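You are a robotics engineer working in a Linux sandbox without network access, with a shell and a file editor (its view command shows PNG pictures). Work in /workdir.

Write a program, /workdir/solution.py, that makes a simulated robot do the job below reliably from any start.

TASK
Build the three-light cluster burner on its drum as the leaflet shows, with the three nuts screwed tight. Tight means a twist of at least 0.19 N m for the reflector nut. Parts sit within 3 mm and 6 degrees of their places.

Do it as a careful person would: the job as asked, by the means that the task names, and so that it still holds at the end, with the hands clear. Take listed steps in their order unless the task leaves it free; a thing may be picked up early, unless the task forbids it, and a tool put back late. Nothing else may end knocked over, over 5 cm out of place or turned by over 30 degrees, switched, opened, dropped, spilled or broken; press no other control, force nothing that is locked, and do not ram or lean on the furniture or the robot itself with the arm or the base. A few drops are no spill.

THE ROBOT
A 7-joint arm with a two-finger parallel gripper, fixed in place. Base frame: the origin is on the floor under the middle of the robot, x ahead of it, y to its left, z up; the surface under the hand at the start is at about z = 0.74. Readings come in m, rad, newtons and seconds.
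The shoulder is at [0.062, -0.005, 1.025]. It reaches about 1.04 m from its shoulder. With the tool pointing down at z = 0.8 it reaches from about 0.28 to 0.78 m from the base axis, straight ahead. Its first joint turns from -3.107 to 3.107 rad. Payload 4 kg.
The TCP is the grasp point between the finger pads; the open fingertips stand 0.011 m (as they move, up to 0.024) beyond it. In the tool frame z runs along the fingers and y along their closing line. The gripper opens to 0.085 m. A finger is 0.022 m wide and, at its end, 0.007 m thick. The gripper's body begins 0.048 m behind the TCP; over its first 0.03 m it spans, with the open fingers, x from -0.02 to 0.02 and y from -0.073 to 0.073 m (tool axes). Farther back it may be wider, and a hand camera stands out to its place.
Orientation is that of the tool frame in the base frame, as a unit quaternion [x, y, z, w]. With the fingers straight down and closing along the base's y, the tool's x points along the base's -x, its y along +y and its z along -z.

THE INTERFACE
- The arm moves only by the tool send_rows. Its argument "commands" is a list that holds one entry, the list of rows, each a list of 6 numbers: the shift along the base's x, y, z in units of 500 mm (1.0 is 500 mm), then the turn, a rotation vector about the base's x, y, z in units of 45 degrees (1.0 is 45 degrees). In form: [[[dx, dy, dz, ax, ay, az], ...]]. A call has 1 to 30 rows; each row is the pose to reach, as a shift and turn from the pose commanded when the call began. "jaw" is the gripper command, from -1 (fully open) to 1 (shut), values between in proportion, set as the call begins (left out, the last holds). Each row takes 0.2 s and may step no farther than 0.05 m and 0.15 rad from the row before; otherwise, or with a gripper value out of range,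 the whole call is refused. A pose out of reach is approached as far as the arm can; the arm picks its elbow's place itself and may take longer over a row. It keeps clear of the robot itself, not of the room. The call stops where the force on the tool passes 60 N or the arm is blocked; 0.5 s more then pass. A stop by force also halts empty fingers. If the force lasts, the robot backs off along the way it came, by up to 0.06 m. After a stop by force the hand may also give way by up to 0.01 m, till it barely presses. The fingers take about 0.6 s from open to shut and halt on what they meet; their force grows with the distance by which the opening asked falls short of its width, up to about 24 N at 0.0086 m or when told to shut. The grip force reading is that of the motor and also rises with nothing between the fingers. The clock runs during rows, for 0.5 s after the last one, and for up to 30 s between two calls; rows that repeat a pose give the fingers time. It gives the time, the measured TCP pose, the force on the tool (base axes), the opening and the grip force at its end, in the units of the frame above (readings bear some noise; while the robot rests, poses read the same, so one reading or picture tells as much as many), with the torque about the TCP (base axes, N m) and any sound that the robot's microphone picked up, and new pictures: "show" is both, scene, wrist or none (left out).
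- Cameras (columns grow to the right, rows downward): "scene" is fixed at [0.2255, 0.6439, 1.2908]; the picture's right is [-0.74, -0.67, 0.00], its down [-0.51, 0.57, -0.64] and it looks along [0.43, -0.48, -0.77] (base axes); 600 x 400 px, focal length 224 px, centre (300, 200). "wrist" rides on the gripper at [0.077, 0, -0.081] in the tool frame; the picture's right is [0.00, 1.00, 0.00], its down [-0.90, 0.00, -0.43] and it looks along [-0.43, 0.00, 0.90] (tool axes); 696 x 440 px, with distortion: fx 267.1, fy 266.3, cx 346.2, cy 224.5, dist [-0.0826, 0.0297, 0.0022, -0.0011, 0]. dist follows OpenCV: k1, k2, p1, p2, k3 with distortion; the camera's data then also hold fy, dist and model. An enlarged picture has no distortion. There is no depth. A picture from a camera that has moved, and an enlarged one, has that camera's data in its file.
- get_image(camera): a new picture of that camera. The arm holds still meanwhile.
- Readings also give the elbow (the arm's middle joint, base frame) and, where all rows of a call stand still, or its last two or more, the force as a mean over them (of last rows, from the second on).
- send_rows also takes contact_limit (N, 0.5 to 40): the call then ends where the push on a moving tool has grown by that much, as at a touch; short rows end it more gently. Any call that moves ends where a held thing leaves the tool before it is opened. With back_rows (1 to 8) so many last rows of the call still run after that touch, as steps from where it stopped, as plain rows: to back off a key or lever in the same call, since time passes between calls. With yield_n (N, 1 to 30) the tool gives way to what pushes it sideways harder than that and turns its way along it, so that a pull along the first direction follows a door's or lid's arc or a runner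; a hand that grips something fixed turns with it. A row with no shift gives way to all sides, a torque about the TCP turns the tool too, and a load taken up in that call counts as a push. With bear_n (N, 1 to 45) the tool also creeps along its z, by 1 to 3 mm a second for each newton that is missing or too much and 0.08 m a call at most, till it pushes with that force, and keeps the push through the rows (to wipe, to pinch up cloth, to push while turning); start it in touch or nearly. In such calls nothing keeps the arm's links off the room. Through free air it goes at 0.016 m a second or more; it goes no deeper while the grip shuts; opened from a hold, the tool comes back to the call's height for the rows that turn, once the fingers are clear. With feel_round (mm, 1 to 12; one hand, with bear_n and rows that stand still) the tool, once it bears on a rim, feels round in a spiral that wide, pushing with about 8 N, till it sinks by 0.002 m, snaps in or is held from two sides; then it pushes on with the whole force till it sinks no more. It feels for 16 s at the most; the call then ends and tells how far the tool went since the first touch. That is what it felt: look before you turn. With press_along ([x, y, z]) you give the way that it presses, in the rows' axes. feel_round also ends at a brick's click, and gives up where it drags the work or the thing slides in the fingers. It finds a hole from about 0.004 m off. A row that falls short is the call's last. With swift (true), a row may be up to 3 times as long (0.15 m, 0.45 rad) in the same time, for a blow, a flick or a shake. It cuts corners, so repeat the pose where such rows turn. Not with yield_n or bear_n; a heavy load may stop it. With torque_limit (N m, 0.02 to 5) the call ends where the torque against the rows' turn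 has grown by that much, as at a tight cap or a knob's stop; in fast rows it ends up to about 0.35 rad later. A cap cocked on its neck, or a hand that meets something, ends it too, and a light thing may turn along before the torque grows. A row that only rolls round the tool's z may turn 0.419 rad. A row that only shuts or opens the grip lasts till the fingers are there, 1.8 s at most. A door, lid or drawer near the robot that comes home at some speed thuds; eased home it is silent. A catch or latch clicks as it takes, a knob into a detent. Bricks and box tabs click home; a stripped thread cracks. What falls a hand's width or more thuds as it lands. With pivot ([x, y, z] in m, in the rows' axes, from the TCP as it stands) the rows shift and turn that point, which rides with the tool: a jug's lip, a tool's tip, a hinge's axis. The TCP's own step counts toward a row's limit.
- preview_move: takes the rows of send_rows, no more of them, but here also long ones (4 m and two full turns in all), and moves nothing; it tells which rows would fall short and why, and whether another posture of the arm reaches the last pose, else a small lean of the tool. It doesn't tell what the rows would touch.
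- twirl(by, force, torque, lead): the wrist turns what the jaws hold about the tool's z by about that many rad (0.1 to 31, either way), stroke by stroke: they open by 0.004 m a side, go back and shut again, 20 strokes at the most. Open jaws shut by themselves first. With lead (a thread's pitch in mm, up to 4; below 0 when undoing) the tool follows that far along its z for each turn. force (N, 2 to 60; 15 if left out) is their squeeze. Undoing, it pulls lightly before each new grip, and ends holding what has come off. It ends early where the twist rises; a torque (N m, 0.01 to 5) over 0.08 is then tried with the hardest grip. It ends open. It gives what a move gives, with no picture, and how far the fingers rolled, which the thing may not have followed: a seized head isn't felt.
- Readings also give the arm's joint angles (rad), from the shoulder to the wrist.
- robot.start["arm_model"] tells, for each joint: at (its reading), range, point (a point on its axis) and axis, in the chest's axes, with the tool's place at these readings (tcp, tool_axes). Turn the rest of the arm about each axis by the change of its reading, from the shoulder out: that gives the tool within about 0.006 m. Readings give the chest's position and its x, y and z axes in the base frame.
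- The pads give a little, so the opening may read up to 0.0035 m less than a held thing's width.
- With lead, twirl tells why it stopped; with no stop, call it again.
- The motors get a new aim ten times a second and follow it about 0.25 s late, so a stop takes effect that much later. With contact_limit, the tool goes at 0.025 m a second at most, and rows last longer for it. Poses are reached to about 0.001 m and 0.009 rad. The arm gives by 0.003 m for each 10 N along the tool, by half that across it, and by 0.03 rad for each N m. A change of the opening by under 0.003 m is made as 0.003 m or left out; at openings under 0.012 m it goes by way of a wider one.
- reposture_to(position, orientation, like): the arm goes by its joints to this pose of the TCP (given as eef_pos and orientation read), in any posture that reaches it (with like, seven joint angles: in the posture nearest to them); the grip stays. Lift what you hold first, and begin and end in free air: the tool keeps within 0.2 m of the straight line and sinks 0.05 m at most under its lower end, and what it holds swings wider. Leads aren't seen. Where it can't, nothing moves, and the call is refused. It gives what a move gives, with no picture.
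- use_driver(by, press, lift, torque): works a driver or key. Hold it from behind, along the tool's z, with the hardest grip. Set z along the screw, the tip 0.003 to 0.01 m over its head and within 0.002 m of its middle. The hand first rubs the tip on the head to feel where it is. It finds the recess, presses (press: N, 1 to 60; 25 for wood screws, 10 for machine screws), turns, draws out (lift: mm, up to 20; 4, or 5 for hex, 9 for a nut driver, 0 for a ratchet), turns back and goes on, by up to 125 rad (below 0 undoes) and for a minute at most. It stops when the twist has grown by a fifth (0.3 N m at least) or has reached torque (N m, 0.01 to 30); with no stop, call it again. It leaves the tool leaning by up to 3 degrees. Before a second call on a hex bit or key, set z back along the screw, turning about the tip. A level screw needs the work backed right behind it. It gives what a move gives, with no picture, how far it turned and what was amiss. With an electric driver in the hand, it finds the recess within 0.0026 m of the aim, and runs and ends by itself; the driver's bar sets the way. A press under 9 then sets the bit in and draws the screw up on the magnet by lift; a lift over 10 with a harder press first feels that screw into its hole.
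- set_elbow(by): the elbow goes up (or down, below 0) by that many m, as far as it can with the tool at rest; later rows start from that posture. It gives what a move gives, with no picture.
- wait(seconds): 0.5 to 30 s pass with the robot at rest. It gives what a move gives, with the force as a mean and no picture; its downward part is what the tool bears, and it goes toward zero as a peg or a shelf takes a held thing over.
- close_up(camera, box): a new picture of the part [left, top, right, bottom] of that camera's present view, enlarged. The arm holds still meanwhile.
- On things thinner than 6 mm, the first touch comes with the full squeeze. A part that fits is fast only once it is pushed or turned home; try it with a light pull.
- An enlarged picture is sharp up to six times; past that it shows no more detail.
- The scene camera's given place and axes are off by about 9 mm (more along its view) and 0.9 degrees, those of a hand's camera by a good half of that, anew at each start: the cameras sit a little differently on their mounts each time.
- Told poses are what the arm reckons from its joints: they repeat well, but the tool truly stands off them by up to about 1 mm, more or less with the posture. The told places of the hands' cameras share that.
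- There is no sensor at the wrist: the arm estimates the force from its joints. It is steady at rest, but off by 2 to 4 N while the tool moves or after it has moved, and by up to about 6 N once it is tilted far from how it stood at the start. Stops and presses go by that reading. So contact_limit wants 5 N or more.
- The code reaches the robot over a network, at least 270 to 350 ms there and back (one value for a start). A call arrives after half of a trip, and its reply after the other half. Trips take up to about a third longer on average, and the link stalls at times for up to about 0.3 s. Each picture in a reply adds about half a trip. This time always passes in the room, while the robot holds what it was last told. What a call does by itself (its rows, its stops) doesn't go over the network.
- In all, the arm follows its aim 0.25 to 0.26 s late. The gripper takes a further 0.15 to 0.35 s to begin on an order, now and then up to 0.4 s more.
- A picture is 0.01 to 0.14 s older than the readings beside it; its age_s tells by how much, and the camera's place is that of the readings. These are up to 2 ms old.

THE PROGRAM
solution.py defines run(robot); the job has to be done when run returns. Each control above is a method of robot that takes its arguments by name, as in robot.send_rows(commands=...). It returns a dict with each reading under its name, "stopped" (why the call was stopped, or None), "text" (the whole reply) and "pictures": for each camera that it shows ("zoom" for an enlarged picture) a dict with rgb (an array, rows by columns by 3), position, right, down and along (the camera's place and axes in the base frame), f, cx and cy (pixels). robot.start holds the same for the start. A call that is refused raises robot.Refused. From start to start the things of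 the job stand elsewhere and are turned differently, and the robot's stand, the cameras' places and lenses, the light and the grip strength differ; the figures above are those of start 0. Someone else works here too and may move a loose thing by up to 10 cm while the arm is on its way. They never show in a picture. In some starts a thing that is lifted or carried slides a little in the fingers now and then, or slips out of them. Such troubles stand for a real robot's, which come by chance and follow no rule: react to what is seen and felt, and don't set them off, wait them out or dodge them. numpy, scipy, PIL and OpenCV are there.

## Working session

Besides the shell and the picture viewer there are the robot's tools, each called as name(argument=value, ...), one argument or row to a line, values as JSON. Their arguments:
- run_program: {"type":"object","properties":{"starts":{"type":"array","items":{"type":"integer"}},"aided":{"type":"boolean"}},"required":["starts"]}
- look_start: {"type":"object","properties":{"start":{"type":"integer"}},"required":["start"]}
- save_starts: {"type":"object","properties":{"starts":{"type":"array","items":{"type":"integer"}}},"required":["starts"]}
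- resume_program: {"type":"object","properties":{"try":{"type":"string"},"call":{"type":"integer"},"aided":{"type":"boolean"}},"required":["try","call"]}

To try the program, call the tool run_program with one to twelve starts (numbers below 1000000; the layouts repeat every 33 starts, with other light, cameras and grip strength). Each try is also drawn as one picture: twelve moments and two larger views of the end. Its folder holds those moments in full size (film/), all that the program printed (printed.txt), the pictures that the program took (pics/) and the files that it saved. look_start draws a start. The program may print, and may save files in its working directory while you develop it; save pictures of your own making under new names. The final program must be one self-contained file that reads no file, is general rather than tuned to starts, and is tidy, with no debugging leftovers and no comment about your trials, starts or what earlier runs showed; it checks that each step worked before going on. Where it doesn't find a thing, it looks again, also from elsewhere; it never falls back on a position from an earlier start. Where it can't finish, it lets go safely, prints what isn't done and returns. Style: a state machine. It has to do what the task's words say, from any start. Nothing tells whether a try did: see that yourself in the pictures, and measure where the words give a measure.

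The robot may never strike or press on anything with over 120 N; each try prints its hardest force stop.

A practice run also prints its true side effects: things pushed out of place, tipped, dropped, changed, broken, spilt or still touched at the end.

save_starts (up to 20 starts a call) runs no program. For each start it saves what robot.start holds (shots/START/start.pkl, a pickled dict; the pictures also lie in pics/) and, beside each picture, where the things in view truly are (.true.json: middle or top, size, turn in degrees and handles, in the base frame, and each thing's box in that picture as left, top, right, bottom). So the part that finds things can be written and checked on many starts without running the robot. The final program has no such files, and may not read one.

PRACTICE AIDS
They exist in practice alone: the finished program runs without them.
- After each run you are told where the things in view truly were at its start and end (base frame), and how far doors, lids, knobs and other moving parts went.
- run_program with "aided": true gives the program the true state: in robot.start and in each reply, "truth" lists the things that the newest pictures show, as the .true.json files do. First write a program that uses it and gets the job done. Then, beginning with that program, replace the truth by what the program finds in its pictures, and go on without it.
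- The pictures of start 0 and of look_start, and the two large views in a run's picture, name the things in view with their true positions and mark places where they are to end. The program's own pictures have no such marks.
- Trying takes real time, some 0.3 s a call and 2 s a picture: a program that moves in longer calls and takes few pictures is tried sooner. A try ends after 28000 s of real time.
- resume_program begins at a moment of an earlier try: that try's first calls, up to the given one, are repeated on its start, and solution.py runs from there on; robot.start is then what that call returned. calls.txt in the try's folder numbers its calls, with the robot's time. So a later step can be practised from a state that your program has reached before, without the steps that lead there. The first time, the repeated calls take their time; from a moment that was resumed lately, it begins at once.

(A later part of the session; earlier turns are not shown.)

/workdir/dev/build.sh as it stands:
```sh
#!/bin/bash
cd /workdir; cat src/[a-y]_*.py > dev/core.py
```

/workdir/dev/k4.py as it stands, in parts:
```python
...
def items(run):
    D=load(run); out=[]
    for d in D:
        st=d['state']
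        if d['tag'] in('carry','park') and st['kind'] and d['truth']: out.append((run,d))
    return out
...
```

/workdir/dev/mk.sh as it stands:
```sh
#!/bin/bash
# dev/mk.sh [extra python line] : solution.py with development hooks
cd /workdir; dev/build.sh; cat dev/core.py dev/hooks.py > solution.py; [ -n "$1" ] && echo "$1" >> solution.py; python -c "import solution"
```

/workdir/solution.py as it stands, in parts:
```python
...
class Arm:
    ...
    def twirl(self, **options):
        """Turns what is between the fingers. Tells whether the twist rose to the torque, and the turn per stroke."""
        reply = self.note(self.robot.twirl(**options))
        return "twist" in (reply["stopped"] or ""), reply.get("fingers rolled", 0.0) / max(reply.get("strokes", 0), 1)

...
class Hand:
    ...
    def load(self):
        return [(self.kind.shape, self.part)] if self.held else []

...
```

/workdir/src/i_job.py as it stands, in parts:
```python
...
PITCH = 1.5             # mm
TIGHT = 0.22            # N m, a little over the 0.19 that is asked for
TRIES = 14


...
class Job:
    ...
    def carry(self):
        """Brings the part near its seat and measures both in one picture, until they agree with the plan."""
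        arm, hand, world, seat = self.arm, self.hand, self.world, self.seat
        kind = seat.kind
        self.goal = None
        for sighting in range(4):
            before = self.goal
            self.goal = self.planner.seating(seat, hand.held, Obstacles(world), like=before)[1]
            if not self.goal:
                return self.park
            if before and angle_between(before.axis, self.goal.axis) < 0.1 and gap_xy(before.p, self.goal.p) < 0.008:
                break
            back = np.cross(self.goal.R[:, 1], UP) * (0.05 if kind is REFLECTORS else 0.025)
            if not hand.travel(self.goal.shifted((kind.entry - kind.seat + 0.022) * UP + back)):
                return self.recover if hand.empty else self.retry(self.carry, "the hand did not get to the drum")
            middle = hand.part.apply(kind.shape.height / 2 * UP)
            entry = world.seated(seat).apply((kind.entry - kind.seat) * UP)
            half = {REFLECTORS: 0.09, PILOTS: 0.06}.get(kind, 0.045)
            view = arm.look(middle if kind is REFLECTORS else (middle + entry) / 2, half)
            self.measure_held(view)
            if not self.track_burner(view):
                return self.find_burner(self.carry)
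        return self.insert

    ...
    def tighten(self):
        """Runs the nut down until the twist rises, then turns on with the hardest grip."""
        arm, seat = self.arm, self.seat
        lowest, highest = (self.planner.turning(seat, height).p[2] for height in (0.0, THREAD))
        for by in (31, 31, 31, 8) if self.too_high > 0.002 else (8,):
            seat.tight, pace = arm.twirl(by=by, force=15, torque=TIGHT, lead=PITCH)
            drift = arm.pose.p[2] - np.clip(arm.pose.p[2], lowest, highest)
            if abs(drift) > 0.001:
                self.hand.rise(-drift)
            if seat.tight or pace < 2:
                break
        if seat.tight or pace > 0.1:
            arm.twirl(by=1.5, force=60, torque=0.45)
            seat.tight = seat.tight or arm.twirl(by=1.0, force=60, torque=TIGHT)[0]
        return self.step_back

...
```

```bash
cd /workdir && cat > dev/probe3.py <<'E'
import numpy as np
from scipy.spatial.transform import Rotation
def run(robot):
    r=robot.start
    z=Rotation.from_quat(r['orientation']).as_matrix()[:,2]
    def mz(r): return round(float(np.dot(r['moment'],z)),3)
    r=robot.wait(seconds=1); print('open',mz(r),r['opening'],r['joint angles'])
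    for sign in (1,-1):
        r=robot.send_rows(commands=[[[0]*6]*6],jaw=1.0); print('shut',mz(r),r['opening'],r['grasp_force'])
        out=[]
        for k in range(14):
            a=(z*sign*0.03/(np.pi/4)).tolist()
            r=robot.send_rows(commands=[[[0,0,0]+a]*3]); out.append(mz(r))
        print(sign,out)
        r=robot.send_rows(commands=[[[0]*6]*6],jaw=0.2); print('open',mz(r),r['opening'])
E
cp dev/probe3.py solution.py; grep -n "torque_limit" -B6 -A6 dev/probe1.py | head -50; cat runs/011_start9/printed.txt | cut -c1-200 | tail -30
```

```text
96-            def foot(): return mm(w.drum.local(arm.pose.p)[2]-fingertip(k.width)-PAD_MARGIN)
97-            if nn==1:
98-                b=arm.bearing(q.p)
99-                for i in range(9):
100-                    st=Pose(np.r_[q.p[:2],arm.pose.p[2]],tool_axes(b+2.5,0)); arm.move(st,opening=0.034); settle(st); arm.grip(0.0); m0=arm.reading['moment']
101-                    rows=[[0,0,-0.0015*a/(2*np.pi)/0.5,0,0,-a/(np.pi/4)] for a in np.linspace(0,5.0,14)[1:]]
102:                    r=arm.note(robot.send_rows(commands=[rows],torque_limit=0.12))
103-                    print('  own',i,foot(),'t %.0f'%r['time'],m0,r['moment'],r['force'],np.round(r['joint angles'],1).tolist(),r['stopped'])
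104-                    arm.grip(0.034)
105-                    if r['stopped']: break
106-                arm.move(Pose(arm.pose.p,tool_axes(b,0)))
107-            for i in range(3):
108-                r=arm.note(robot.twirl(by=31,force=[15,15,8][nn],torque=0.3,lead=1.5)); print(' twirl',foot(),'t %.0f'%r['time'],repr(r['text'][:900]),r['stopped'])
== nozzle call 196 found [-0.8, -0.7, 0.0] 0.73 lean -0 j [0.4, 0.5, -0.3, 2.0, 0.2, 0.7, 0.3]
 grasp True [0.2, 0.8, 0.2] open 17.5 grip 28.0 F [-0.3, -1.3, 0.9]
 held [0.7, -0.4, -0.6] [ 0.3 -0.1  0. ] 0.54 drum [0.1, 0.7, 0.0] 0.77 open 17.5 grip 27.8 F [-0.9, -1.0, 0.2] truth ([0.3, 0.2, -0.1], 0, [0.835, 0.867])
 in [-0.1, -0.6, 0.1] False [0.1, 0.1, 72.4] open 17.5 grip 27.5 F [-0.9, 0.0, 2.4] | stopped in row 10: the force on the tool changed by as much as was asked; the commanded pose now lies on the row's
 push False [0.1, 0.1, 72.3] open 17.5 grip 28.1 F [-1.3, -0.2, 1.1]
 check [-0.1, -0.2, 3.1] 0.58 truth ([-0.3, 0.0, 2.2], 0, [0.812, 0.844])
== nozzle call 216 found [-0.3, -0.2, 0.0] 0.75 lean -0 j [0.4, 0.5, 0.1, 2.0, -0.1, 0.6, -0.7]
 grasp True [0.2, 0.2, 0.4] open 17.5 grip 27.7 F [0.0, -0.2, 1.7]
 held [0.1, -0.9, -0.3] [ 0.2  0.1 -0. ] 0.48 drum [0.5, -0.4, 0.0] 0.68 open 17.5 grip 27.3 F [-0.6, -0.5, -0.7] truth ([0.7, 0.4, 0.6], 0, [0.835, 0.867])
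 in [0.5, 0.3, 0.7] False [0.5, 0.2, 78.9] open 17.5 grip 27.8 F [-0.8, -0.7, 0.7] | stopped in row 7: the force on the tool changed by as much as was asked; the commanded pose now lies on the row's l
 push True [0.3, -0.1, 70.8] open 17.5 grip 27.6 F [-1.5, -2.4, 8.7]
 check [0.0, 0.0, 2.8] 0.65 truth ([-0.1, -0.2, 2.2], 0, [0.812, 0.844])
== mantle call 234 found [-0.9, -0.5, 0.0] 0.74 lean -0 j [0.2, 0.6, -0.1, 1.8, 0.1, 0.8, -0.1]
 grasp True [-0.1, -0.9, -0.1] open 27.3 grip 28.0 F [0.1, -0.3, 1.9]
 held [-0.5, 0.7, 0.9] [-0.1  1.2 -0. ] 0.62 drum [-0.1, -0.2, 0.0] 0.53 open 27.3 grip 27.9 F [-0.5, -1.9, -0.4] truth ([0.5, 0.6, 1.2], 0, [0.857, 0.897])
 in [-0.2, 0.1, -0.8] False [0.3, -0.4, 94.0] open 27.3 grip 27.3 F [-0.2, -0.4, 1.5] | stopped in row 11: the force on the tool changed by as much as was asked; the commanded pose now lies on the row
 push True [1.8, -1.1, 93.5] open 27.3 grip 28.2 F [-1.5, -2.7, 16.7]
 check [0.0, 0.5, 2.8] 0.68 truth ([0.5, 0.7, 3.2], 0, [0.835, 0.875])
== mantle call 254 found [-0.5, 0.2, 0.0] 0.75 lean -0 j [0.3, 0.4, -0.1, 2.2, 0.1, 0.5, -0.1]
 grasp True [0.3, 0.1, 0.1] open 27.5 grip 27.9 F [-0.8, -0.4, 1.0]
 held [0.1, -0.1, 0.5] [-0.5  1.5 -0. ] 0.63 drum [-0.4, -1.1, 0.0] 0.63 open 27.5 grip 28.3 F [0.0, -1.8, -0.3] truth ([0.3, 0.7, 0.2], 0, [0.857, 0.897])
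 in [0.0, 0.1, -0.0] False [1.0, 0.3, 94.3] open 27.5 grip 27.6 F [0.6, -1.0, 0.9] | stopped in row 11: the force on the tool changed by as much as was asked; the commanded pose now lies on the row's 
 push False [1.0, -0.2, 94.1] open 27.3 grip 28.0 F [0.1, -1.5, 2.4]
 check [0.2, 0.6, 3.6] 0.61 truth ([0.1, 1.2, 3.2], 0, [0.835, 0.875])
== mantle call 273 found [-0.7, 0.2, 0.0] 0.74 lean -0 j [0.4, 0.5, -0.1, 2.0, 0.1, 0.6, -0.1]
 grasp True [-0.6, -0.3, 0.0] open 27.3 grip 28.2 F [-0.7, -1.3, 0.5]
 held [-0.1, -0.3, 0.9] [-0.1  1.   0. ] 0.61 drum [0.3, 1.2, 0.0] 0.55 open 27.3 grip 27.4 F [-0.8, 0.8, 1.4] truth ([1.0, 0.4, 0.8], 0, [0.857, 0.897])
 in [0.7, -0.5, -0.1] False [0.3, -0.5, 94.3] open 27.3 grip 27.8 F [-1.2, -1.4, 1.9] | stopped in row 11: the force on the tool changed by as much as was asked; the commanded pose now lies on the row
 push False [0.8, -1.3, 94.1] open 27.3 grip 28.0 F [-1.4, -0.8, 2.6]
 check [0.5, 0.4, 3.0] 0.66 truth ([1.2, 0.9, 3.2], 0, [0.835, 0.875])
```

resume_program(
  try="031_start57",
  call=175,
  aided=true,
)

```text
start 57: the program ran to its end; ended at 757 s after 33 calls; force stops 0; side effects: none; picture: runs/032_start57/film.png
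truly, at the start (base frame, m): cluster drum middle [0.473, 0.469, 0.78], turned -103.0 degrees; spacer sleeve middle [0.609, 0.768, 0.75], turned -96.0 degrees; clay nozzle middle [0.489, 0.307, 0.766], turned 81.0 degrees; round mantle middle [0.539, 0.312, 0.77], turned 50.0 degrees; spacer sleeve middle [0.316, 0.851, 0.76], turned 32.0 degrees; clay nozzle middle [0.307, 0.29, 0.766], turned -59.0 degrees; round mantle middle [0.339, 0.219, 0.77], turned 156.0 degrees; spacer sleeve middle [0.321, 0.631, 0.76], turned -59.0 degrees; clay nozzle middle [0.431, 0.18, 0.766], turned 105.0 degrees; round mantle middle [0.578, 0.127, 0.77], turned 113.0 degrees; enamel reflector middle [0.444, 0.725, 0.762], turned -16.0 degrees; pilot tube middle [0.485, 0.835, 0.797], turned -90.0 degrees; reflector nut middle [0.375, 0.268, 0.756], turned 176.0 degrees; reflector nut middle [0.398, 0.223, 0.756], turned -163.0 degrees; reflector nut middle [0.382, 0.136, 0.756], turned 1.0 degrees
truly, at the end (base frame, m): cluster drum middle [0.473, 0.469, 0.78], turned -104.0 degrees; clay nozzle middle [0.489, 0.307, 0.766], turned 81.0 degrees; clay nozzle middle [0.307, 0.29, 0.766], turned -59.0 degrees; round mantle middle [0.339, 0.219, 0.77], turned 156.0 degrees; clay nozzle middle [0.431, 0.18, 0.766], turned 105.0 degrees; enamel reflector middle [0.47, 0.47, 0.806], turned 17.0 degrees; pilot tube middle [0.485, 0.835, 0.797], turned -90.0 degrees; reflector nut middle [0.375, 0.268, 0.756], turned 176.0 degrees; reflector nut middle [0.398, 0.223, 0.756], turned -163.0 degrees; reflector nut middle [0.515, 0.459, 0.804], turned 7.0 degrees; cluster burner parts board middle [0.445, 0.22, 0.745], turned -90.0 degrees; cluster burner leaflet middle [0.804, 0.492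, 0.873], turned -109.0 degrees; cluster burner parts board middle [0.445, 0.74, 0.757], turned -90.0 degrees
open 0.061 0.0384 [0.948, 1.014, 0.403, 0.967, -0.365, 1.216, -2.279]
shut 0.071 0.0251 22.0
1 [-0.078, -0.078, -0.089, -0.019, -0.118, -0.07, -0.089, -0.07, -0.13, -0.06, -0.01, 0.03, -0.009, -0.05]
open -0.0 0.0341
shut 0.05 0.0257 21.7
-1 [0.31, 0.209, 0.221, 0.24, 0.1, 0.01, 0.08, 0.07, 0.14, 0.081, -0.03, 0.051, 0.001, 0.241]
open 0.071 0.0344
```

```bash
cd /workdir && cat > dev/probe3.py <<'E'
import numpy as np
def run(robot):
    for t in (0.19,0.22,0.25,0.28,0.32,0.19,0.22,0.25):
        r=robot.twirl(by=1.0,force=60,torque=t)
        print(t,r['stopped'],r.get('fingers rolled'),r.get('strokes'),np.round(r['joint angles'],1).tolist())
        if t==0.19: print(r['text'][:700].replace('\n',' | '))
        q=robot.close_up(camera='wrist',box=[0,0,696,440])
        print('   ',[(x['centre'],x.get('turn_deg',x.get('yaw'))) for x in q['truth'] if 'nut' in x['name'] and x['centre'][2]>0.79])
    print([x for x in q['truth'] if 'nut' in x['name'] and x['centre'][2]>0.79])
E
cp dev/probe3.py solution.py; grep -h "twirl" runs/011_start9/printed.txt | cut -c1-500 | head -12; python - <<'E'
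import pickle
D=pickle.load(open('/workdir/runs/031_start57/views.pkl','rb'))
for d in D:
    if 150<d['n']<260 and d['truth']: print(d['n'],d['tag'],[{k:v for k,v in x.items() if k not in('name','box','size','handles','camera')} for x in d['truth'] if 'nut' in x['name'] and x['centre'][2]>0.79 and x['centre'][0]>0.5])
E
grep -ho "grasp_force: [0-9.]*" runs/0[23]*/log.txt | sort -k2 -n | uniq -c | awk '$3>15' | head -20
```

```text
 twirl 62.9 t 258 'time: 258.1\neef_pos: [0.4245, 0.5119, 0.829]\norientation: [-0.444, 0.896, -0.002, 0.009]\nforce: [-0.6, -1.0, 0.2]\nmean force: [-0.52, -0.96, 0.25]\nmoment: [0.08, 0.07, 0.32]\nopening: 0.0383\ngrasp_force: 0.0\njoint angles: [1.189, 0.977, 0.536, 1.086, -0.466, 1.176, -2.906]\nelbow: [0.1971, 0.3228, 1.257]\nchest position: [-0.0001, 0.0001, 1.0248]\nchest axes: [[1.0, 0.0, 0.0], [0.0, 1.0, 0.0], [0.0, 0.0, 1.0]]\nfingers rolled: 15.708\nstrokes: 6' None
 twirl 58.8 t 330 'time: 330.3\neef_pos: [0.4242, 0.5118, 0.8249]\norientation: [-0.517, 0.856, -0.005, 0.007]\nforce: [-1.2, -1.5, 0.3]\nmean force: [-1.21, -1.54, 0.33]\nmoment: [0.08, -0.07, 0.06]\nopening: 0.0383\ngrasp_force: 0.0\njoint angles: [1.18, 0.981, 0.511, 1.084, -0.442, 1.169, -2.754]\nelbow: [0.2001, 0.3222, 1.2562]\nchest position: [-0.0001, 0.0001, 1.0248]\nchest axes: [[1.0, 0.0, 0.0], [0.0, 1.0, 0.0], [0.0, 0.0, 1.0]]\nfingers rolled: 15.533\nstrokes: 6' None
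 twirl 56.9 t 380 'time: 380.0\neef_pos: [0.4243, 0.5117, 0.823]\norientation: [0.925, 0.38, 0.01, 0.002]\nforce: [-0.9, 0.0, -0.3]\nmean force: [-0.92, -0.01, -0.27]\nmoment: [-0.17, -0.05, 0.14]\nopening: 0.0389\ngrasp_force: 0.0\njoint angles: [0.897, 0.953, -0.134, 1.079, 0.141, 1.103, -0.258]\nelbow: [0.2779, 0.264, 1.2691]\nchest position: [-0.0001, 0.0001, 1.0248]\nchest axes: [[1.0, 0.0, 0.0], [0.0, 1.0, 0.0], [0.0, 0.0, 1.0]]\nfingers rolled: 6.51\nstrokes: 5\nstopped: the twist at the 
 twirl 62.9 t 491 'time: 491.3\neef_pos: [0.3878, 0.441, 0.829]\norientation: [-0.367, 0.93, -0.001, -0.002]\nforce: [-1.0, -1.2, 1.1]\nmean force: [-0.99, -1.16, 1.14]\nmoment: [-0.08, -0.15, 0.05]\nopening: 0.0397\ngrasp_force: 0.1\njoint angles: [1.286, 0.852, 0.656, 1.436, -0.559, 1.047, -2.904]\nelbow: [0.1561, 0.3039, 1.2991]\nchest position: [-0.0001, 0.0001, 1.0248]\nchest axes: [[1.0, 0.0, 0.0], [0.0, 1.0, 0.0], [0.0, 0.0, 1.0]]\nfingers rolled: 15.882\nstrokes: 6' None
 twirl 59.0 t 563 'time: 563.2\neef_pos: [0.3881, 0.4411, 0.8251]\norientation: [-0.368, 0.93, 0.002, 0.003]\nforce: [-0.6, -1.7, -0.3]\nmean force: [-0.56, -1.71, -0.26]\nmoment: [0.24, 0.07, 0.07]\nopening: 0.0383\ngrasp_force: 0.1\njoint angles: [1.283, 0.848, 0.644, 1.452, -0.559, 1.021, -2.897]\nelbow: [0.1572, 0.303, 1.3]\nchest position: [-0.0001, 0.0001, 1.0248]\nchest axes: [[1.0, 0.0, 0.0], [0.0, 1.0, 0.0], [0.0, 0.0, 1.0]]\nfingers rolled: 15.708\nstrokes: 6' None
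 twirl 57.7 t 614 'time: 613.5\neef_pos: [0.3878, 0.4411, 0.8238]\norientation: [0.781, -0.624, -0.001, -0.005]\nforce: [-0.6, 0.2, -0.2]\nmean force: [-0.53, 0.07, -0.26]\nmoment: [-0.18, -0.05, 0.1]\nopening: 0.0383\ngrasp_force: 0.1\njoint angles: [1.147, 0.799, 0.384, 1.45, -0.339, 0.948, -2.019]\nelbow: [0.1899, 0.2739, 1.3161]\nchest position: [-0.0001, 0.0001, 1.0248]\nchest axes: [[1.0, 0.0, 0.0], [0.0, 1.0, 0.0], [0.0, 0.0, 1.0]]\nfingers rolled: 5.62\nstrokes: 5\nstopped: the twist at 
 twirl 62.6 t 711 'time: 710.6\neef_pos: [0.4678, 0.4445, 0.8287]\norientation: [-0.367, 0.93, -0.003, 0.002]\nforce: [0.2, -0.3, 0.1]\nmean force: [0.33, -0.39, 0.12]\nmoment: [0.06, 0.09, -0.06]\nopening: 0.0383\ngrasp_force: 0.1\njoint angles: [1.112, 0.942, 0.602, 1.199, -0.518, 1.147, -2.889]\nelbow: [0.2171, 0.3038, 1.2691]\nchest position: [-0.0001, 0.0001, 1.0248]\nchest axes: [[1.0, 0.0, 0.0], [0.0, 1.0, 0.0], [0.0, 0.0, 1.0]]\nfingers rolled: 15.184\nstrokes: 6' None
 twirl 58.5 t 782 'time: 782.2\neef_pos: [0.4672, 0.4441, 0.8246]\norientation: [-0.37, 0.929, -0.005, -0.006]\nforce: [0.0, -0.8, 1.0]\nmean force: [-0.07, -0.78, 1.0]\nmoment: [-0.2, -0.01, -0.04]\nopening: 0.0383\ngrasp_force: 0.1\njoint angles: [1.105, 0.956, 0.597, 1.182, -0.517, 1.164, -2.889]\nelbow: [0.221, 0.3061, 1.2653]\nchest position: [-0.0001, 0.0001, 1.0248]\nchest axes: [[1.0, 0.0, 0.0], [0.0, 1.0, 0.0], [0.0, 0.0, 1.0]]\nfingers rolled: 15.708\nstrokes: 6' None
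 twirl 56.1 t 853 'time: 852.8\neef_pos: [0.4681, 0.4448, 0.8222]\norientation: [0.835, 0.551, -0.006, 0.002]\nforce: [-0.8, -1.4, -0.7]\nmean force: [-0.75, -1.55, -0.7]\nmoment: [0.03, -0.06, 0.04]\nopening: 0.0383\ngrasp_force: 0.1\njoint angles: [0.712, 0.929, -0.244, 1.157, 0.222, 1.093, 0.199]\nelbow: [0.3181, 0.215, 1.2781]\nchest position: [-0.0001, 0.0001, 1.0248]\nchest axes: [[1.0, 0.0, 0.0], [0.0, 1.0, 0.0], [0.0, 0.0, 1.0]]\nfingers rolled: 7.924\nstrokes: 7' None
151 carry []
167 check [{'centre': [0.515, 0.459, 0.804], 'yaw': 8.0, 'tilt': 0, 'foot_top_z': [0.798, 0.81]}]
169 regrip_nut [{'centre': [0.515, 0.459, 0.804], 'yaw': 8.0, 'tilt': 0, 'foot_top_z': [0.798, 0.81]}]
177 check [{'centre': [0.515, 0.459, 0.804], 'yaw': 7.0, 'tilt': 0, 'foot_top_z': [0.798, 0.81]}]
179 approach [{'centre': [0.515, 0.459, 0.804], 'yaw': 7.0, 'tilt': 0, 'foot_top_z': [0.798, 0.81]}]
188 carry [{'centre': [0.515, 0.459, 0.804], 'yaw': 7.0, 'tilt': 0, 'foot_top_z': [0.798, 0.81]}]
203 check [{'centre': [0.515, 0.459, 0.804], 'yaw': 7.0, 'tilt': 0, 'foot_top_z': [0.798, 0.81]}]
205 approach [{'centre': [0.515, 0.459, 0.804], 'yaw': 7.0, 'tilt': 0, 'foot_top_z': [0.798, 0.81]}]
214 carry [{'centre': [0.515, 0.459, 0.804], 'yaw': 7.0, 'tilt': 0, 'foot_top_z': [0.798, 0.81]}]
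230 check [{'centre': [0.515, 0.459, 0.804], 'yaw': 7.0, 'tilt': 0, 'foot_top_z': [0.798, 0.81]}]
232 approach [{'centre': [0.515, 0.459, 0.804], 'yaw': 7.0, 'tilt': 0, 'foot_top_z': [0.798, 0.81]}]
241 carry [{'centre': [0.515, 0.459, 0.804], 'yaw': 7.0, 'tilt': 0, 'foot_top_z': [0.798, 0.81]}]
250 check [{'centre': [0.515, 0.459, 0.804], 'yaw': 7.0, 'tilt': 0, 'foot_top_z': [0.798, 0.81]}]
252 approach [{'centre': [0.515, 0.459, 0.804], 'yaw': 7.0, 'tilt': 0, 'foot_top_z': [0.798, 0.81]}]
      1 grasp_force: 18.0
      1 grasp_force: 18.5
      1 grasp_force: 21.3
      1 grasp_force: 21.4
      1 grasp_force: 21.5
      2 grasp_force: 21.6
      1 grasp_force: 21.7
      2 grasp_force: 21.8
      2 grasp_force: 21.9
      2 grasp_force: 22.0
      2 grasp_force: 22.1
      3 grasp_force: 22.2
      1 grasp_force: 22.3
      4 grasp_force: 22.4
      3 grasp_force: 22.5
      5 grasp_force: 22.6
      9 grasp_force: 22.7
      3 grasp_force: 22.8
      7 grasp_force: 22.9
      9 grasp_force: 23.0
```

resume_program(
  try="031_start57",
  call=175,
  aided=true,
)

```text
start 57: the program ran to its end; ended at 892 s after 16 calls; force stops 0; side effects: none; picture: runs/033_start57/film.png
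truly, at the start (base frame, m): cluster drum middle [0.473, 0.469, 0.78], turned -103.0 degrees; spacer sleeve middle [0.609, 0.768, 0.75], turned -96.0 degrees; clay nozzle middle [0.489, 0.307, 0.766], turned 81.0 degrees; round mantle middle [0.539, 0.312, 0.77], turned 50.0 degrees; spacer sleeve middle [0.316, 0.851, 0.76], turned 32.0 degrees; clay nozzle middle [0.307, 0.29, 0.766], turned -59.0 degrees; round mantle middle [0.339, 0.219, 0.77], turned 156.0 degrees; spacer sleeve middle [0.321, 0.631, 0.76], turned -59.0 degrees; clay nozzle middle [0.431, 0.18, 0.766], turned 105.0 degrees; round mantle middle [0.578, 0.127, 0.77], turned 113.0 degrees; enamel reflector middle [0.444, 0.725, 0.762], turned -16.0 degrees; pilot tube middle [0.485, 0.835, 0.797], turned -90.0 degrees; reflector nut middle [0.375, 0.268, 0.756], turned 176.0 degrees; reflector nut middle [0.398, 0.223, 0.756], turned -163.0 degrees; reflector nut middle [0.382, 0.136, 0.756], turned 1.0 degrees
truly, at the end (base frame, m): cluster drum middle [0.473, 0.469, 0.78], turned -104.0 degrees; clay nozzle middle [0.489, 0.307, 0.766], turned 81.0 degrees; clay nozzle middle [0.307, 0.29, 0.766], turned -59.0 degrees; round mantle middle [0.339, 0.219, 0.77], turned 156.0 degrees; clay nozzle middle [0.431, 0.18, 0.766], turned 105.0 degrees; enamel reflector middle [0.47, 0.47, 0.806], turned 16.0 degrees; pilot tube middle [0.485, 0.835, 0.797], turned -90.0 degrees; reflector nut middle [0.375, 0.268, 0.756], turned 176.0 degrees; reflector nut middle [0.398, 0.223, 0.756], turned -163.0 degrees; reflector nut middle [0.515, 0.459, 0.804], turned 6.0 degrees; cluster burner parts board middle [0.445, 0.22, 0.745], turned -90.0 degrees; cluster burner leaflet middle [0.804, 0.492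, 0.873], turned -109.0 degrees; cluster burner parts board middle [0.445, 0.74, 0.757], turned -90.0 degrees
0.19 the twist at the wrist rose to the torque asked for 0.035 2 [0.9, 1.0, 0.4, 1.0, -0.4, 1.2, -2.3]
time: 724.3 | eef_pos: [0.5148, 0.4598, 0.8256] | orientation: [-0.65, 0.76, 0.002, 0.002] | force: [0.4, -1.1, -0.3] | mean force: [0.4, -1.19, -0.27] | moment: [0.07, 0.12, -0.1] | opening: 0.0384 | grasp_force: 0.1 | joint angles: [0.949, 1.014, 0.41, 0.969, -0.374, 1.218, -2.318] | elbow: [0.273, 0.288, 1.2449] | chest position: [0.0, -0.0001, 1.0248] | chest axes: [[1.0, 0.0, 0.0], [0.0, 1.0, 0.0], [0.0, 0.0, 1.0]] | fingers rolled: 0.035 | strokes: 2 | stopped: the twist at the wrist rose to the torque asked for
    [([0.515, 0.459, 0.804], 7.0)]
0.22 None 0.995 3 [0.9, 1.0, 0.4, 1.0, -0.4, 1.2, -2.3]
    [([0.515, 0.459, 0.804], 7.0)]
0.25 None 0.995 3 [0.9, 1.0, 0.4, 1.0, -0.4, 1.2, -2.3]
    [([0.515, 0.459, 0.804], 7.0)]
0.28 None 0.995 2 [0.9, 1.0, 0.4, 1.0, -0.3, 1.2, -2.2]
    [([0.515, 0.459, 0.804], 7.0)]
0.32 None 0.995 2 [0.9, 1.0, 0.4, 1.0, -0.3, 1.2, -2.2]
    [([0.515, 0.459, 0.804], 7.0)]
0.19 the twist at the wrist rose to the torque asked for 0.192 2 [1.0, 1.0, 0.4, 1.0, -0.4, 1.2, -2.4]
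time: 835.1 | eef_pos: [0.5148, 0.4596, 0.827] | orientation: [-0.635, 0.773, -0.002, 0.003] | force: [1.3, -0.9, 0.3] | mean force: [1.24, -0.94, 0.28] | moment: [0.03, 0.19, 0.05] | opening: 0.0397 | grasp_force: 0.1 | joint angles: [0.953, 1.012, 0.407, 0.969, -0.361, 1.216, -2.367] | elbow: [0.2719, 0.288, 1.2459] | chest position: [0.0, -0.0001, 1.0248] | chest axes: [[1.0, 0.0, 0.0], [0.0, 1.0, 0.0], [0.0, 0.0, 1.0]] | fingers rolled: 0.192 | strokes: 2 | stopped: the twist at the wrist rose to the torque asked for
    [([0.515, 0.459, 0.804], 7.0)]
0.22 None 0.995 3 [0.9, 1.0, 0.4, 1.0, -0.3, 1.2, -2.3]
    [([0.515, 0.459, 0.804], 7.0)]
0.25 None 0.995 3 [0.9, 1.0, 0.4, 0.9, -0.3, 1.2, -2.3]
    [([0.515, 0.459, 0.804], 6.0)]
[{'name': 'reflector nut', 'centre': [0.515, 0.459, 0.804], 'size': [0.026, 0.026, 0.012], 'yaw': 6.0, 'tilt': 0, 'foot_top_z': [0.798, 0.81]}]
```

```bash
cd /workdir && cat > dev/probe3.py <<'E'
import numpy as np
from scipy.spatial.transform import Rotation
def run(robot):
    def yaw():
        q=robot.close_up(camera='wrist',box=[0,0,696,440])
        return [(x['yaw'],x['foot_top_z'][0]) for x in q['truth'] if 'nut' in x['name'] and x['centre'][2]>0.79]
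    print('start',yaw())
    for t in (0.04,0.07,0.10,0.13,0.16,0.19,0.21):
        r=robot.twirl(by=10 if t<0.05 else 1.5,force=15,torque=t,lead=1.5)
        print(t,r['stopped'],r.get('fingers rolled'),r.get('strokes'),yaw())
    for i in range(2):
        r=robot.twirl(by=1.5,force=60,torque=0.45); print('hard',r['stopped'],r.get('fingers rolled'),yaw())
    z=Rotation.from_quat(r['orientation']).as_matrix()[:,2]
    def roll(total,step,**k):
        n=int(round(abs(total)/step))
        return robot.send_rows(commands=[[[0,0,0]+(z*total*(i+1)/n/(np.pi/4)).tolist() for i in range(n)]],**k)
    for step in (0.05,0.15,0.4,0.4,0.4):
        roll(-1.2,0.4)
        robot.send_rows(commands=[[[0]*6]*6],jaw=1.0)
        r=roll(1.2,step)
        print(step,r['stopped'],r['moment'],r['force'],r['grasp_force'],np.round(r['joint angles'],1).tolist(),end=' ')
        robot.send_rows(commands=[[[0]*6]*4],jaw=0.1); print(yaw())
E
cp dev/probe3.py solution.py; python - <<'E'
import glob,re,numpy as np
out={}
for f in sorted(glob.glob('/workdir/runs/0[23]*/log.txt')):
    v=[float(x) for x in re.findall(r"grasp_force: ([0-9.]+)",open(f).read())]
    v=[x for x in v if x>15]
    if v: out[int(f.split('start')[1].split('/')[0])]=round(float(np.median(v)),1)
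print(sorted(out.items(),key=lambda x:x[1]))
E
grep -c "no twist" runs/0[23]*/log.txt | grep -v ":0"
```

```text
[(15, 21.6), (3, 21.8), (57, 22.2), (10, 22.7), (20, 22.9), (27, 23.7), (14, 23.7), (65, 23.7), (0, 23.8), (2, 23.9), (43, 25.1), (1, 25.8), (44, 25.8), (11, 26.6), (25, 26.8), (31, 27.8), (9, 27.9), (55, 27.9), (29, 28.6), (30, 30.5), (12, 30.6), (23, 30.6), (8, 31.6), (6, 31.7), (5, 31.9), (16, 33.0), (21, 33.6), (28, 33.7), (7, 33.8), (24, 34.8), (46, 34.8), (22, 34.9), (4, 36.6), (18, 36.6), (17, 37.0), (52, 37.4), (63, 37.9), (51, 38.5), (19, 39.0), (48, 39.3), (61, 39.6), (40, 39.8), (60, 40.6), (13, 42.0), (26, 43.7)]
runs/020_start26/log.txt:1
runs/031_start57/log.txt:1
```

resume_program(
  try="031_start57",
  call=162,
  aided=true,
)

```text
start 57: the program ran to its end; ended at 767 s after 44 calls; force stops 0; side effects: none; picture: runs/034_start57/film.png
truly, at the start (base frame, m): cluster drum middle [0.473, 0.469, 0.78], turned -103.0 degrees; spacer sleeve middle [0.609, 0.768, 0.75], turned -96.0 degrees; clay nozzle middle [0.489, 0.307, 0.766], turned 81.0 degrees; round mantle middle [0.539, 0.312, 0.77], turned 50.0 degrees; spacer sleeve middle [0.316, 0.851, 0.76], turned 32.0 degrees; clay nozzle middle [0.307, 0.29, 0.766], turned -59.0 degrees; round mantle middle [0.339, 0.219, 0.77], turned 156.0 degrees; spacer sleeve middle [0.321, 0.631, 0.76], turned -59.0 degrees; clay nozzle middle [0.431, 0.18, 0.766], turned 105.0 degrees; round mantle middle [0.578, 0.127, 0.77], turned 113.0 degrees; enamel reflector middle [0.444, 0.725, 0.762], turned -16.0 degrees; pilot tube middle [0.485, 0.835, 0.797], turned -90.0 degrees; reflector nut middle [0.375, 0.268, 0.756], turned 176.0 degrees; reflector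 nut middle [0.398, 0.223, 0.756], turned -163.0 degrees; reflector nut middle [0.382, 0.136, 0.756], turned 1.0 degrees
truly, at the end (base frame, m): cluster drum middle [0.473, 0.469, 0.78], turned -104.0 degrees; clay nozzle middle [0.489, 0.307, 0.766], turned 81.0 degrees; clay nozzle middle [0.307, 0.29, 0.766], turned -59.0 degrees; round mantle middle [0.339, 0.219, 0.77], turned 156.0 degrees; clay nozzle middle [0.431, 0.18, 0.766], turned 105.0 degrees; enamel reflector middle [0.47, 0.47, 0.806], turned 17.0 degrees; pilot tube middle [0.485, 0.835, 0.797], turned -90.0 degrees; reflector nut middle [0.375, 0.268, 0.756], turned 176.0 degrees; reflector nut middle [0.398, 0.223, 0.756], turned -163.0 degrees; reflector nut middle [0.515, 0.459, 0.804], turned 8.0 degrees; cluster burner parts board middle [0.445, 0.22, 0.745], turned -90.0 degrees; cluster burner leaflet middle [0.804, 0.492, 0.873], turned -109.0 degrees; cluster burner parts board middle [0.445, 0.74, 0.757], turned -90.0 degrees
start [(39.0, 0.799)]
0.04 the twist at the wrist rose to the torque asked for 6.301 5 [(25.0, 0.798)]
0.07 the twist at the wrist rose to the torque asked for 0.035 2 [(20.0, 0.798)]
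0.1 the twist at the wrist rose to the torque asked for 0.035 2 [(19.0, 0.798)]
0.13 the twist at the wrist rose to the torque asked for 0.017 2 [(9.0, 0.798)]
0.16 the twist at the wrist rose to the torque asked for 0.035 2 [(9.0, 0.798)]
0.19 the twist at the wrist rose to the torque asked for 0.017 2 [(9.0, 0.798)]
0.21 the twist at the wrist rose to the torque asked for 1.047 4 [(8.0, 0.798)]
hard None 1.501 [(8.0, 0.798)]
hard None 1.501 [(8.0, 0.798)]
0.05 None [0.54, 0.24, -0.05] [1.1, -3.4, -0.3] 21.6 [0.7, 1.0, -0.2, 1.0, 0.2, 1.2, -2.5] [(8.0, 0.798)]
0.15 None [0.26, 0.01, -0.16] [-0.2, -2.4, -0.2] 21.9 [0.5, 1.1, -0.9, 0.9, 0.8, 1.3, -2.8] [(8.0, 0.798)]
0.4 None [0.2, 0.29, -0.11] [1.8, -1.7, 0.1] 22.4 [0.7, 1.0, -0.3, 1.0, 0.2, 1.2, -2.5] [(8.0, 0.798)]
0.4 None [0.2, -0.1, 0.0] [0.1, -0.9, 1.3] 21.6 [0.7, 1.0, -0.3, 1.0, 0.2, 1.2, -2.5] [(8.0, 0.798)]
0.4 None [0.46, 0.15, -0.08] [1.7, -0.9, 0.6] 22.2 [0.7, 1.0, -0.3, 1.0, 0.2, 1.2, -2.5] [(8.0, 0.798)]
```

```bash
cd /workdir && python - <<'E'
def rep(p,a,b):
    s=open(p).read(); assert s.count(a)==1,(p,a); open(p,'w').write(s.replace(a,b))
rep('src/i_job.py',"""TIGHT = 0.22            # N m, a little over the 0.19 that is asked for
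""","""TIGHT = 0.22            # N m, a little over the 0.19 that is asked for
TIGHT_ENOUGH = 0.20     # where the pads slip before that
""")
rep('src/i_job.py',"""            seat.tight = seat.tight or arm.twirl(by=1.0, force=60, torque=TIGHT)[0]
""","""            seat.tight = seat.tight or any(arm.twirl(by=3, force=60, torque=t)[0] for t in (TIGHT, TIGHT_ENOUGH))
""")
rep('src/i_job.py',"for sighting in range(4):","for _ in range(4):")
E
dev/mk.sh
```

```text
(no output)
```

run_program(
  starts=[57,15],
  aided=true,
)

```text
start 57: the program ran to its end; ended at 1321 s after 340 calls; force stops 0; side effects: none; picture: runs/035_start57/film.png
truly, at the start (base frame, m): cluster drum middle [0.473, 0.469, 0.78], turned -103.0 degrees; spacer sleeve middle [0.609, 0.768, 0.75], turned -96.0 degrees; clay nozzle middle [0.489, 0.307, 0.766], turned 81.0 degrees; round mantle middle [0.539, 0.312, 0.77], turned 50.0 degrees; spacer sleeve middle [0.316, 0.851, 0.76], turned 32.0 degrees; clay nozzle middle [0.307, 0.29, 0.766], turned -59.0 degrees; round mantle middle [0.339, 0.219, 0.77], turned 156.0 degrees; spacer sleeve middle [0.321, 0.631, 0.76], turned -59.0 degrees; clay nozzle middle [0.431, 0.18, 0.766], turned 105.0 degrees; round mantle middle [0.578, 0.127, 0.77], turned 113.0 degrees; enamel reflector middle [0.444, 0.725, 0.762], turned -16.0 degrees; pilot tube middle [0.485, 0.835, 0.797], turned -90.0 degrees; reflector nut middle [0.375, 0.268, 0.756], turned 176.0 degrees; reflector nut middle [0.398, 0.223, 0.756], turned -163.0 degrees; reflector nut middle [0.382, 0.136, 0.756], turned 1.0 degrees
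truly, at the end (base frame, m): cluster drum middle [0.473, 0.469, 0.78], turned -104.0 degrees; round mantle middle [0.515, 0.46, 0.855], turned 48.0 degrees; round mantle middle [0.439, 0.437, 0.855], turned 167.0 degrees; round mantle middle [0.457, 0.515, 0.855], turned 160.0 degrees; enamel reflector middle [0.47, 0.471, 0.806], turned 16.0 degrees; pilot tube middle [0.47, 0.47, 0.809], turned -104.0 degrees; reflector nut middle [0.457, 0.514, 0.804], turned 156.0 degrees; reflector nut middle [0.438, 0.437, 0.804], turned -157.0 degrees; reflector nut middle [0.515, 0.459, 0.804], turned 11.0 degrees; cluster burner parts board middle [0.445, 0.22, 0.745], turned -90.0 degrees; cluster burner parts board middle [0.445, 0.74, 0.757], turned -90.0 degrees
spacer sleeve: a spacer sleeve was put down for now
The burner is built.

start 15: the program ran to its end; ended at 1312 s after 345 calls; force stops 0; side effects: none; picture: runs/035_start15/film.png
truly, at the start (base frame, m): cluster drum middle [0.503, 0.409, 0.78], turned -82.0 degrees; spacer sleeve middle [0.42, 0.787, 0.76], turned 56.0 degrees; clay nozzle middle [0.44, 0.21, 0.766], turned 168.0 degrees; round mantle middle [0.538, 0.278, 0.77], turned 82.0 degrees; spacer sleeve middle [0.39, 0.661, 0.76], turned -128.0 degrees; clay nozzle middle [0.373, 0.144, 0.766], turned 105.0 degrees; round mantle middle [0.423, 0.274, 0.77], turned 16.0 degrees; spacer sleeve middle [0.377, 0.616, 0.76], turned -111.0 degrees; clay nozzle middle [0.584, 0.208, 0.766], turned -54.0 degrees; round mantle middle [0.581, 0.038, 0.77], turned -34.0 degrees; enamel reflector middle [0.541, 0.629, 0.762], turned -126.0 degrees; pilot tube middle [0.526, 0.793, 0.797], turned -88.0 degrees; reflector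 nut middle [0.491, 0.131, 0.756], turned -72.0 degrees; reflector nut middle [0.424, 0.135, 0.756], turned 90.0 degrees; reflector nut middle [0.498, 0.213, 0.756], turned -126.0 degrees; cluster burner parts board middle [0.495, 0.17, 0.745], turned -90.0 degrees
truly, at the end (base frame, m): cluster drum middle [0.503, 0.409, 0.78], turned -82.0 degrees; round mantle middle [0.546, 0.415, 0.855], turned 90.0 degrees; round mantle middle [0.471, 0.445, 0.855], turned 60.0 degrees; round mantle middle [0.482, 0.366, 0.855], turned -2.0 degrees; enamel reflector middle [0.499, 0.409, 0.806], turned -82.0 degrees; pilot tube middle [0.5, 0.409, 0.809], turned -103.0 degrees; reflector nut middle [0.482, 0.366, 0.804], turned -45.0 degrees; reflector nut middle [0.545, 0.415, 0.804], turned 107.0 degrees; reflector nut middle [0.471, 0.445, 0.804], turned -77.0 degrees; cluster burner parts board middle [0.495, 0.17, 0.745], turned -90.0 degrees; cluster burner parts board middle [0.49, 0.696, 0.757], turned -88.0 degrees
nut: the fingers have lost the part
The burner is built.
```

```bash
cd /workdir; for s in 57 15; do grep -n "twirl\|^pick.*nut" runs/035_start$s/log.txt | cut -c1-230; done; grep -n "^pick.*nut" runs/031_start57/log.txt | cut -c1-200; python - <<'E'
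import pickle
for r in ('031_start57','035_start57'):
    D=pickle.load(open('/workdir/runs/%s/views.pkl'%r,'rb'))
    print(r)
    last=None
    for d in D:
        if d['truth'] and d['n']>100:
            v=[(x['name'][-5:],x['centre'],x['yaw']) for x in d['truth'] if ('nut' in x['name'] and x['centre'][2]>0.79 and x['centre'][0]>0.5) or 'drum' in x['name']]
            if v!=last and len(v)>1: print(d['n'],d['tag'],v)
            last=v
E
```

```text
91:pick n 133 t326 [0.3, 0.4, -0.1, 2.1, 0.1, 0.6, -0.1] nut at [382.7, 136.3, 756.3] lean -0 tilt 0 open 40 cost 0.1
101:   twirl 152 t428 {'by': 31, 'force': 15, 'torque': 0.22, 'lead': 1.5} z 66.0 None ['fingers rolled: 15.359', 'strokes: 6'] [1.0, 1.0, 0.5, 1.0, -0.4, 1.2, -2.8]
102:   twirl 153 t500 {'by': 31, 'force': 15, 'torque': 0.22, 'lead': 1.5} z 63.7 None ['fingers rolled: 15.708', 'strokes: 6'] [1.0, 1.0, 0.5, 1.0, -0.4, 1.2, -2.8]
103:   twirl 154 t550 {'by': 31, 'force': 15, 'torque': 0.22, 'lead': 1.5} z 61.8 the twist at the wrist rose to the torque asked for ['fingers rolled: 6.51', 'strokes: 5'] [0.8, 1.0, -0.1, 1.0, 0.1, 1.2, -0.4]
104:   twirl 155 t559 {'by': 1.5, 'force': 60, 'torque': 0.45} z 61.6 None ['fingers rolled: 1.501', 'strokes: 2'] [0.9, 1.0, 0.3, 1.0, -0.2, 1.2, -1.7]
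112:pick n 159 t570 [0.5, 0.6, -0.3, 1.9, 0.3, 0.7, 0.3] nut at [375.4, 268.3, 756.3] lean 0 tilt 0 open 40 cost 0.2
122:   twirl 176 t666 {'by': 31, 'force': 15, 'torque': 0.22, 'lead': 1.5} z 66.0 None ['fingers rolled: 15.533', 'strokes: 6'] [1.1, 1.0, 0.4, 0.9, -0.4, 1.2, -2.7]
123:   twirl 177 t725 {'by': 31, 'force': 15, 'torque': 0.22, 'lead': 1.5} z 62.9 None ['fingers rolled: 12.741', 'strokes: 5'] [1.1, 1.0, 0.5, 1.0, -0.4, 1.2, -2.9]
124:   twirl 178 t787 {'by': 31, 'force': 15, 'torque': 0.22, 'lead': 1.5} z 61.1 the twist at the wrist rose to the torque asked for ['fingers rolled: 9.425', 'strokes: 6'] [0.9, 1.0, -0.2, 0.9, 0.1, 1.2, -0.1]
125:   twirl 179 t796 {'by': 1.5, 'force': 60, 'torque': 0.45} z 60.7 None ['fingers rolled: 1.501', 'strokes: 2'] [1.0, 1.0, 0.2, 1.0, -0.2, 1.2, -1.5]
133:pick n 183 t804 [0.5, 0.5, -0.2, 1.9, 0.1, 0.7, -0.1] nut at [398.3, 223.3, 756.3] lean -0 tilt 0 open 40 cost 0.2
143:   twirl 200 t900 {'by': 31, 'force': 15, 'torque': 0.22, 'lead': 1.5} z 64.9 None ['fingers rolled: 15.708', 'strokes: 6'] [1.2, 0.9, 0.6, 1.3, -0.5, 1.1, -2.9]
144:   twirl 201 t960 {'by': 31, 'force': 15, 'torque': 0.22, 'lead': 1.5} z 62.3 None ['fingers rolled: 12.566', 'strokes: 5'] [1.2, 0.9, 0.6, 1.3, -0.5, 1.1, -2.9]
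145:   twirl 202 t1022 {'by': 31, 'force': 15, 'torque': 0.22, 'lead': 1.5} z 60.8 the twist at the wrist rose to the torque asked for ['fingers rolled: 9.442', 'strokes: 6'] [0.8, 0.8, -0.1, 1.3, 0.1, 1.0, -0.4]
146:   twirl 203 t1030 {'by': 1.5, 'force': 60, 'torque': 0.45} z 60.7 None ['fingers rolled: 1.501', 'strokes: 2'] [1.0, 0.8, 0.3, 1.3, -0.2, 1.0, -1.6]
78:pick n 119 t280 [0.8, 0.5, 0.6, 2.0, -0.4, 0.7, 0.5] nut at [422.8, 134.3, 756.1] lean 0 tilt 0 open 40 cost 0.1
88:   twirl 138 t379 {'by': 31, 'force': 15, 'torque': 0.22, 'lead': 1.5} z 64.9 None ['fingers rolled: 15.708', 'strokes: 6'] [0.9, 1.0, 0.6, 1.0, -0.5, 1.2, -2.8]
89:   twirl 139 t452 {'by': 31, 'force': 15, 'torque': 0.22, 'lead': 1.5} z 61.6 None ['fingers rolled: 15.708', 'strokes: 6'] [0.9, 1.0, 0.6, 1.0, -0.5, 1.2, -2.9]
90:   twirl 140 t501 {'by': 31, 'force': 15, 'torque': 0.22, 'lead': 1.5} z 59.9 the twist at the wrist rose to the torque asked for ['fingers rolled: 6.301', 'strokes: 5'] [0.7, 1.0, -0.1, 1.0, 0.1, 1.1, -0.3]
91:   twirl 142 t511 {'by': 1.5, 'force': 60, 'torque': 0.45} z 61.5 None ['fingers rolled: 1.501', 'strokes: 2'] [0.8, 1.0, 0.3, 1.0, -0.2, 1.2, -1.6]
99:pick n 146 t519 [0.4, 0.7, -0.1, 1.7, 0.1, 0.8, -0.1] nut at [497.2, 212.1, 756.1] lean -0 tilt 0 open 40 cost 0.2
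109:   twirl 165 t618 {'by': 31, 'force': 15, 'torque': 0.22, 'lead': 1.5} z 65.3 None ['fingers rolled: 16.406', 'strokes: 6'] [1.1, 0.9, 0.6, 1.2, -0.5, 1.2, -2.9]
110:   twirl 166 t690 {'by': 31, 'force': 15, 'torque': 0.22, 'lead': 1.5} z 62.0 None ['fingers rolled: 15.708', 'strokes: 6'] [1.1, 1.0, 0.6, 1.2, -0.5, 1.2, -2.9]
111:   twirl 167 t738 {'by': 31, 'force': 15, 'torque': 0.22, 'lead': 1.5} z 60.5 the twist at the wrist rose to the torque asked for ['fingers rolled: 5.969', 'strokes: 5'] [1.0, 0.9, 0.3, 1.2, -0.3, 1.1, -1.8]
112:   twirl 169 t756 {'by': 1.5, 'force': 60, 'torque': 0.45} z 61.7 None ['fingers rolled: 1.501', 'strokes: 2'] [1.0, 0.9, 0.4, 1.2, -0.3, 1.1, -2.2]
120:pick n 173 t764 [0.2, 0.6, -0.1, 1.8, 0.1, 0.8, -0.1] nut at [490.2, 130.3, 756.1] lean 0 tilt 0 open 40 cost 0.1
132:pick n 188 t796 [0.4, 0.3, -0.1, 2.1, 0.1, 0.5, -0.1] nut at [471.5, 248.8, 756.1] lean 0 tilt 0 open 40 cost 0.1
142:   twirl 204 t887 {'by': 31, 'force': 15, 'torque': 0.22, 'lead': 1.5} z 65.6 None ['fingers rolled: 15.882', 'strokes: 6'] [1.1, 0.9, 0.7, 1.4, -0.6, 1.1, -3.0]
143:   twirl 205 t947 {'by': 31, 'force': 15, 'torque': 0.22, 'lead': 1.5} z 62.8 None ['fingers rolled: 12.566', 'strokes: 5'] [1.1, 0.9, 0.7, 1.4, -0.6, 1.1, -3.0]
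144:   twirl 206 t1000 {'by': 31, 'force': 15, 'torque': 0.22, 'lead': 1.5} z 61.9 the twist at the wrist rose to the torque asked for ['fingers rolled: 8.762', 'strokes: 5'] [1.0, 0.8, 0.4, 1.4, -0.4, 1.0, -2.1]
145:   twirl 207 t1017 {'by': 1.5, 'force': 60, 'torque': 0.45} z 62.3 None ['fingers rolled: 1.501', 'strokes: 2'] [1.0, 0.9, 0.5, 1.4, -0.5, 1.0, -2.4]
95:pick n 142 t373 [0.5, 0.4, 0.1, 2.1, -0.1, 0.6, 0.1] nut at [382.5, 136.3, 756.4] lean -0 tilt 0 open 40 cost 0.1
128:pick n 179 t718 [0.5, 0.6, -0.3, 1.9, 0.3, 0.7, 0.3] nut at [375.5, 268.3, 756.4] lean 0 tilt 0 open 40 cost 0.2
149:pick n 205 t955 [0.5, 0.5, -0.2, 1.9, 0.1, 0.7, -0.1] nut at [398.4, 223.2, 756.4] lean -0 tilt 0 open 40 cost 0.2
031_start57
167 check [(' drum', [0.473, 0.469, 0.78], -104.0), ('r nut', [0.515, 0.459, 0.804], 8.0)]
177 check [(' drum', [0.473, 0.469, 0.78], -104.0), ('r nut', [0.515, 0.459, 0.804], 7.0)]
035_start57
157 check [(' drum', [0.473, 0.469, 0.78], -104.0), ('r nut', [0.515, 0.459, 0.804], 11.0)]
```

```bash
cd /workdir && cat > dev/nutyaw.py <<'E'
import pickle,glob,re,sys,numpy as np
rows=[]
for f in sorted(sum((glob.glob('/workdir/runs/%s_*/views.pkl'%r) for r in sys.argv[1:]),[])):
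    D=pickle.load(open(f,'rb')); log=open(f.replace('views.pkl','log.txt')).read()
    g=[float(x) for x in re.findall(r"grasp_force: ([0-9.]+)",log)]; g=np.median([x for x in g if x>15] or [0])
    out=[]; placed=None
    for d in D:
        st=d['state']
        if not d['truth'] or st['seat'] not in (4,5,6): continue
        nuts=[x for x in d['truth'] if 'nut' in x['name']]
        if d['tag']=='carry':
            h=[x for x in nuts if x['centre'][2]>0.815]
            placed=h[0] if h else None
        if d['tag']=='check' and placed:
            h=sorted((x for x in nuts if x['centre'][2]>0.79),key=lambda x:np.hypot(x['centre'][0]-placed['centre'][0],x['centre'][1]-placed['centre'][1]))
            if h: out.append((round((h[0]['yaw']-placed['yaw']+180)%360-180),placed['tilt']))
    rows.append((g,f.split('/')[-2],out))
for r in sorted(rows): print('%.0f'%r[0],r[1],r[2])
E
python dev/nutyaw.py 024 025 030 031 035
```

```text
21 035_start15 [(-4, 1), (-8, 0), (-6, 1)]
22 025_start3 [(-5, 0), (-6, 0), (-6, 1)]
22 035_start57 [(0, 0), (-5, 1), (-5, 1)]
22 031_start57 [(-4, 1), (-5, 1), (-5, 0), (-6, 1)]
23 024_start10 [(-17, 0), (-5, 0), (-6, 0)]
24 030_start65 [(-2, 1), (-8, 0), (-5, 0)]
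24 025_start2 [(-6, 0), (-7, 0), (-6, 0)]
26 025_start1 [(-7, 0), (-9, 1), (-7, 0)]
26 031_start44 [(-7, 1), (-9, 0), (-49, 0)]
27 025_start11 [(-7, 1), (-8, 0), (-2, 0)]
27 025_start25 [(-12, 0), (-7, 0), (-1, 0)]
28 025_start31 [(-5, 1), (-19, 0), (-7, 0)]
28 025_start9 [(-2, 1), (-7, 0), (-7, 1)]
28 031_start55 [(-6, 0), (-7, 0), (-8, 0)]
29 025_start29 [(-8, 0), (-9, 0), (0, 0)]
30 025_start30 [(-6, 0), (-9, 0), (-10, 2)]
31 025_start23 [(-8, 0), (-9, 0), (-23, 0)]
35 025_start24 [(-22, 0), (-11, 1), (-12, 0)]
35 031_start46 [(-14, 0), (-12, 0), (-5, 0)]
37 031_start52 [(-6, 0), (-10, 0), (-11, 1)]
38 031_start63 [(-2, 0), (-11, 1), (-11, 1)]
39 025_start19 [(-4, 0), (-11, 0), (-12, 1)]
40 031_start61 [(-11, 0), (-11, 1), (-8, 0)]
41 031_start60 [(-10, 0), (-17, 1), (-12, 0)]
```

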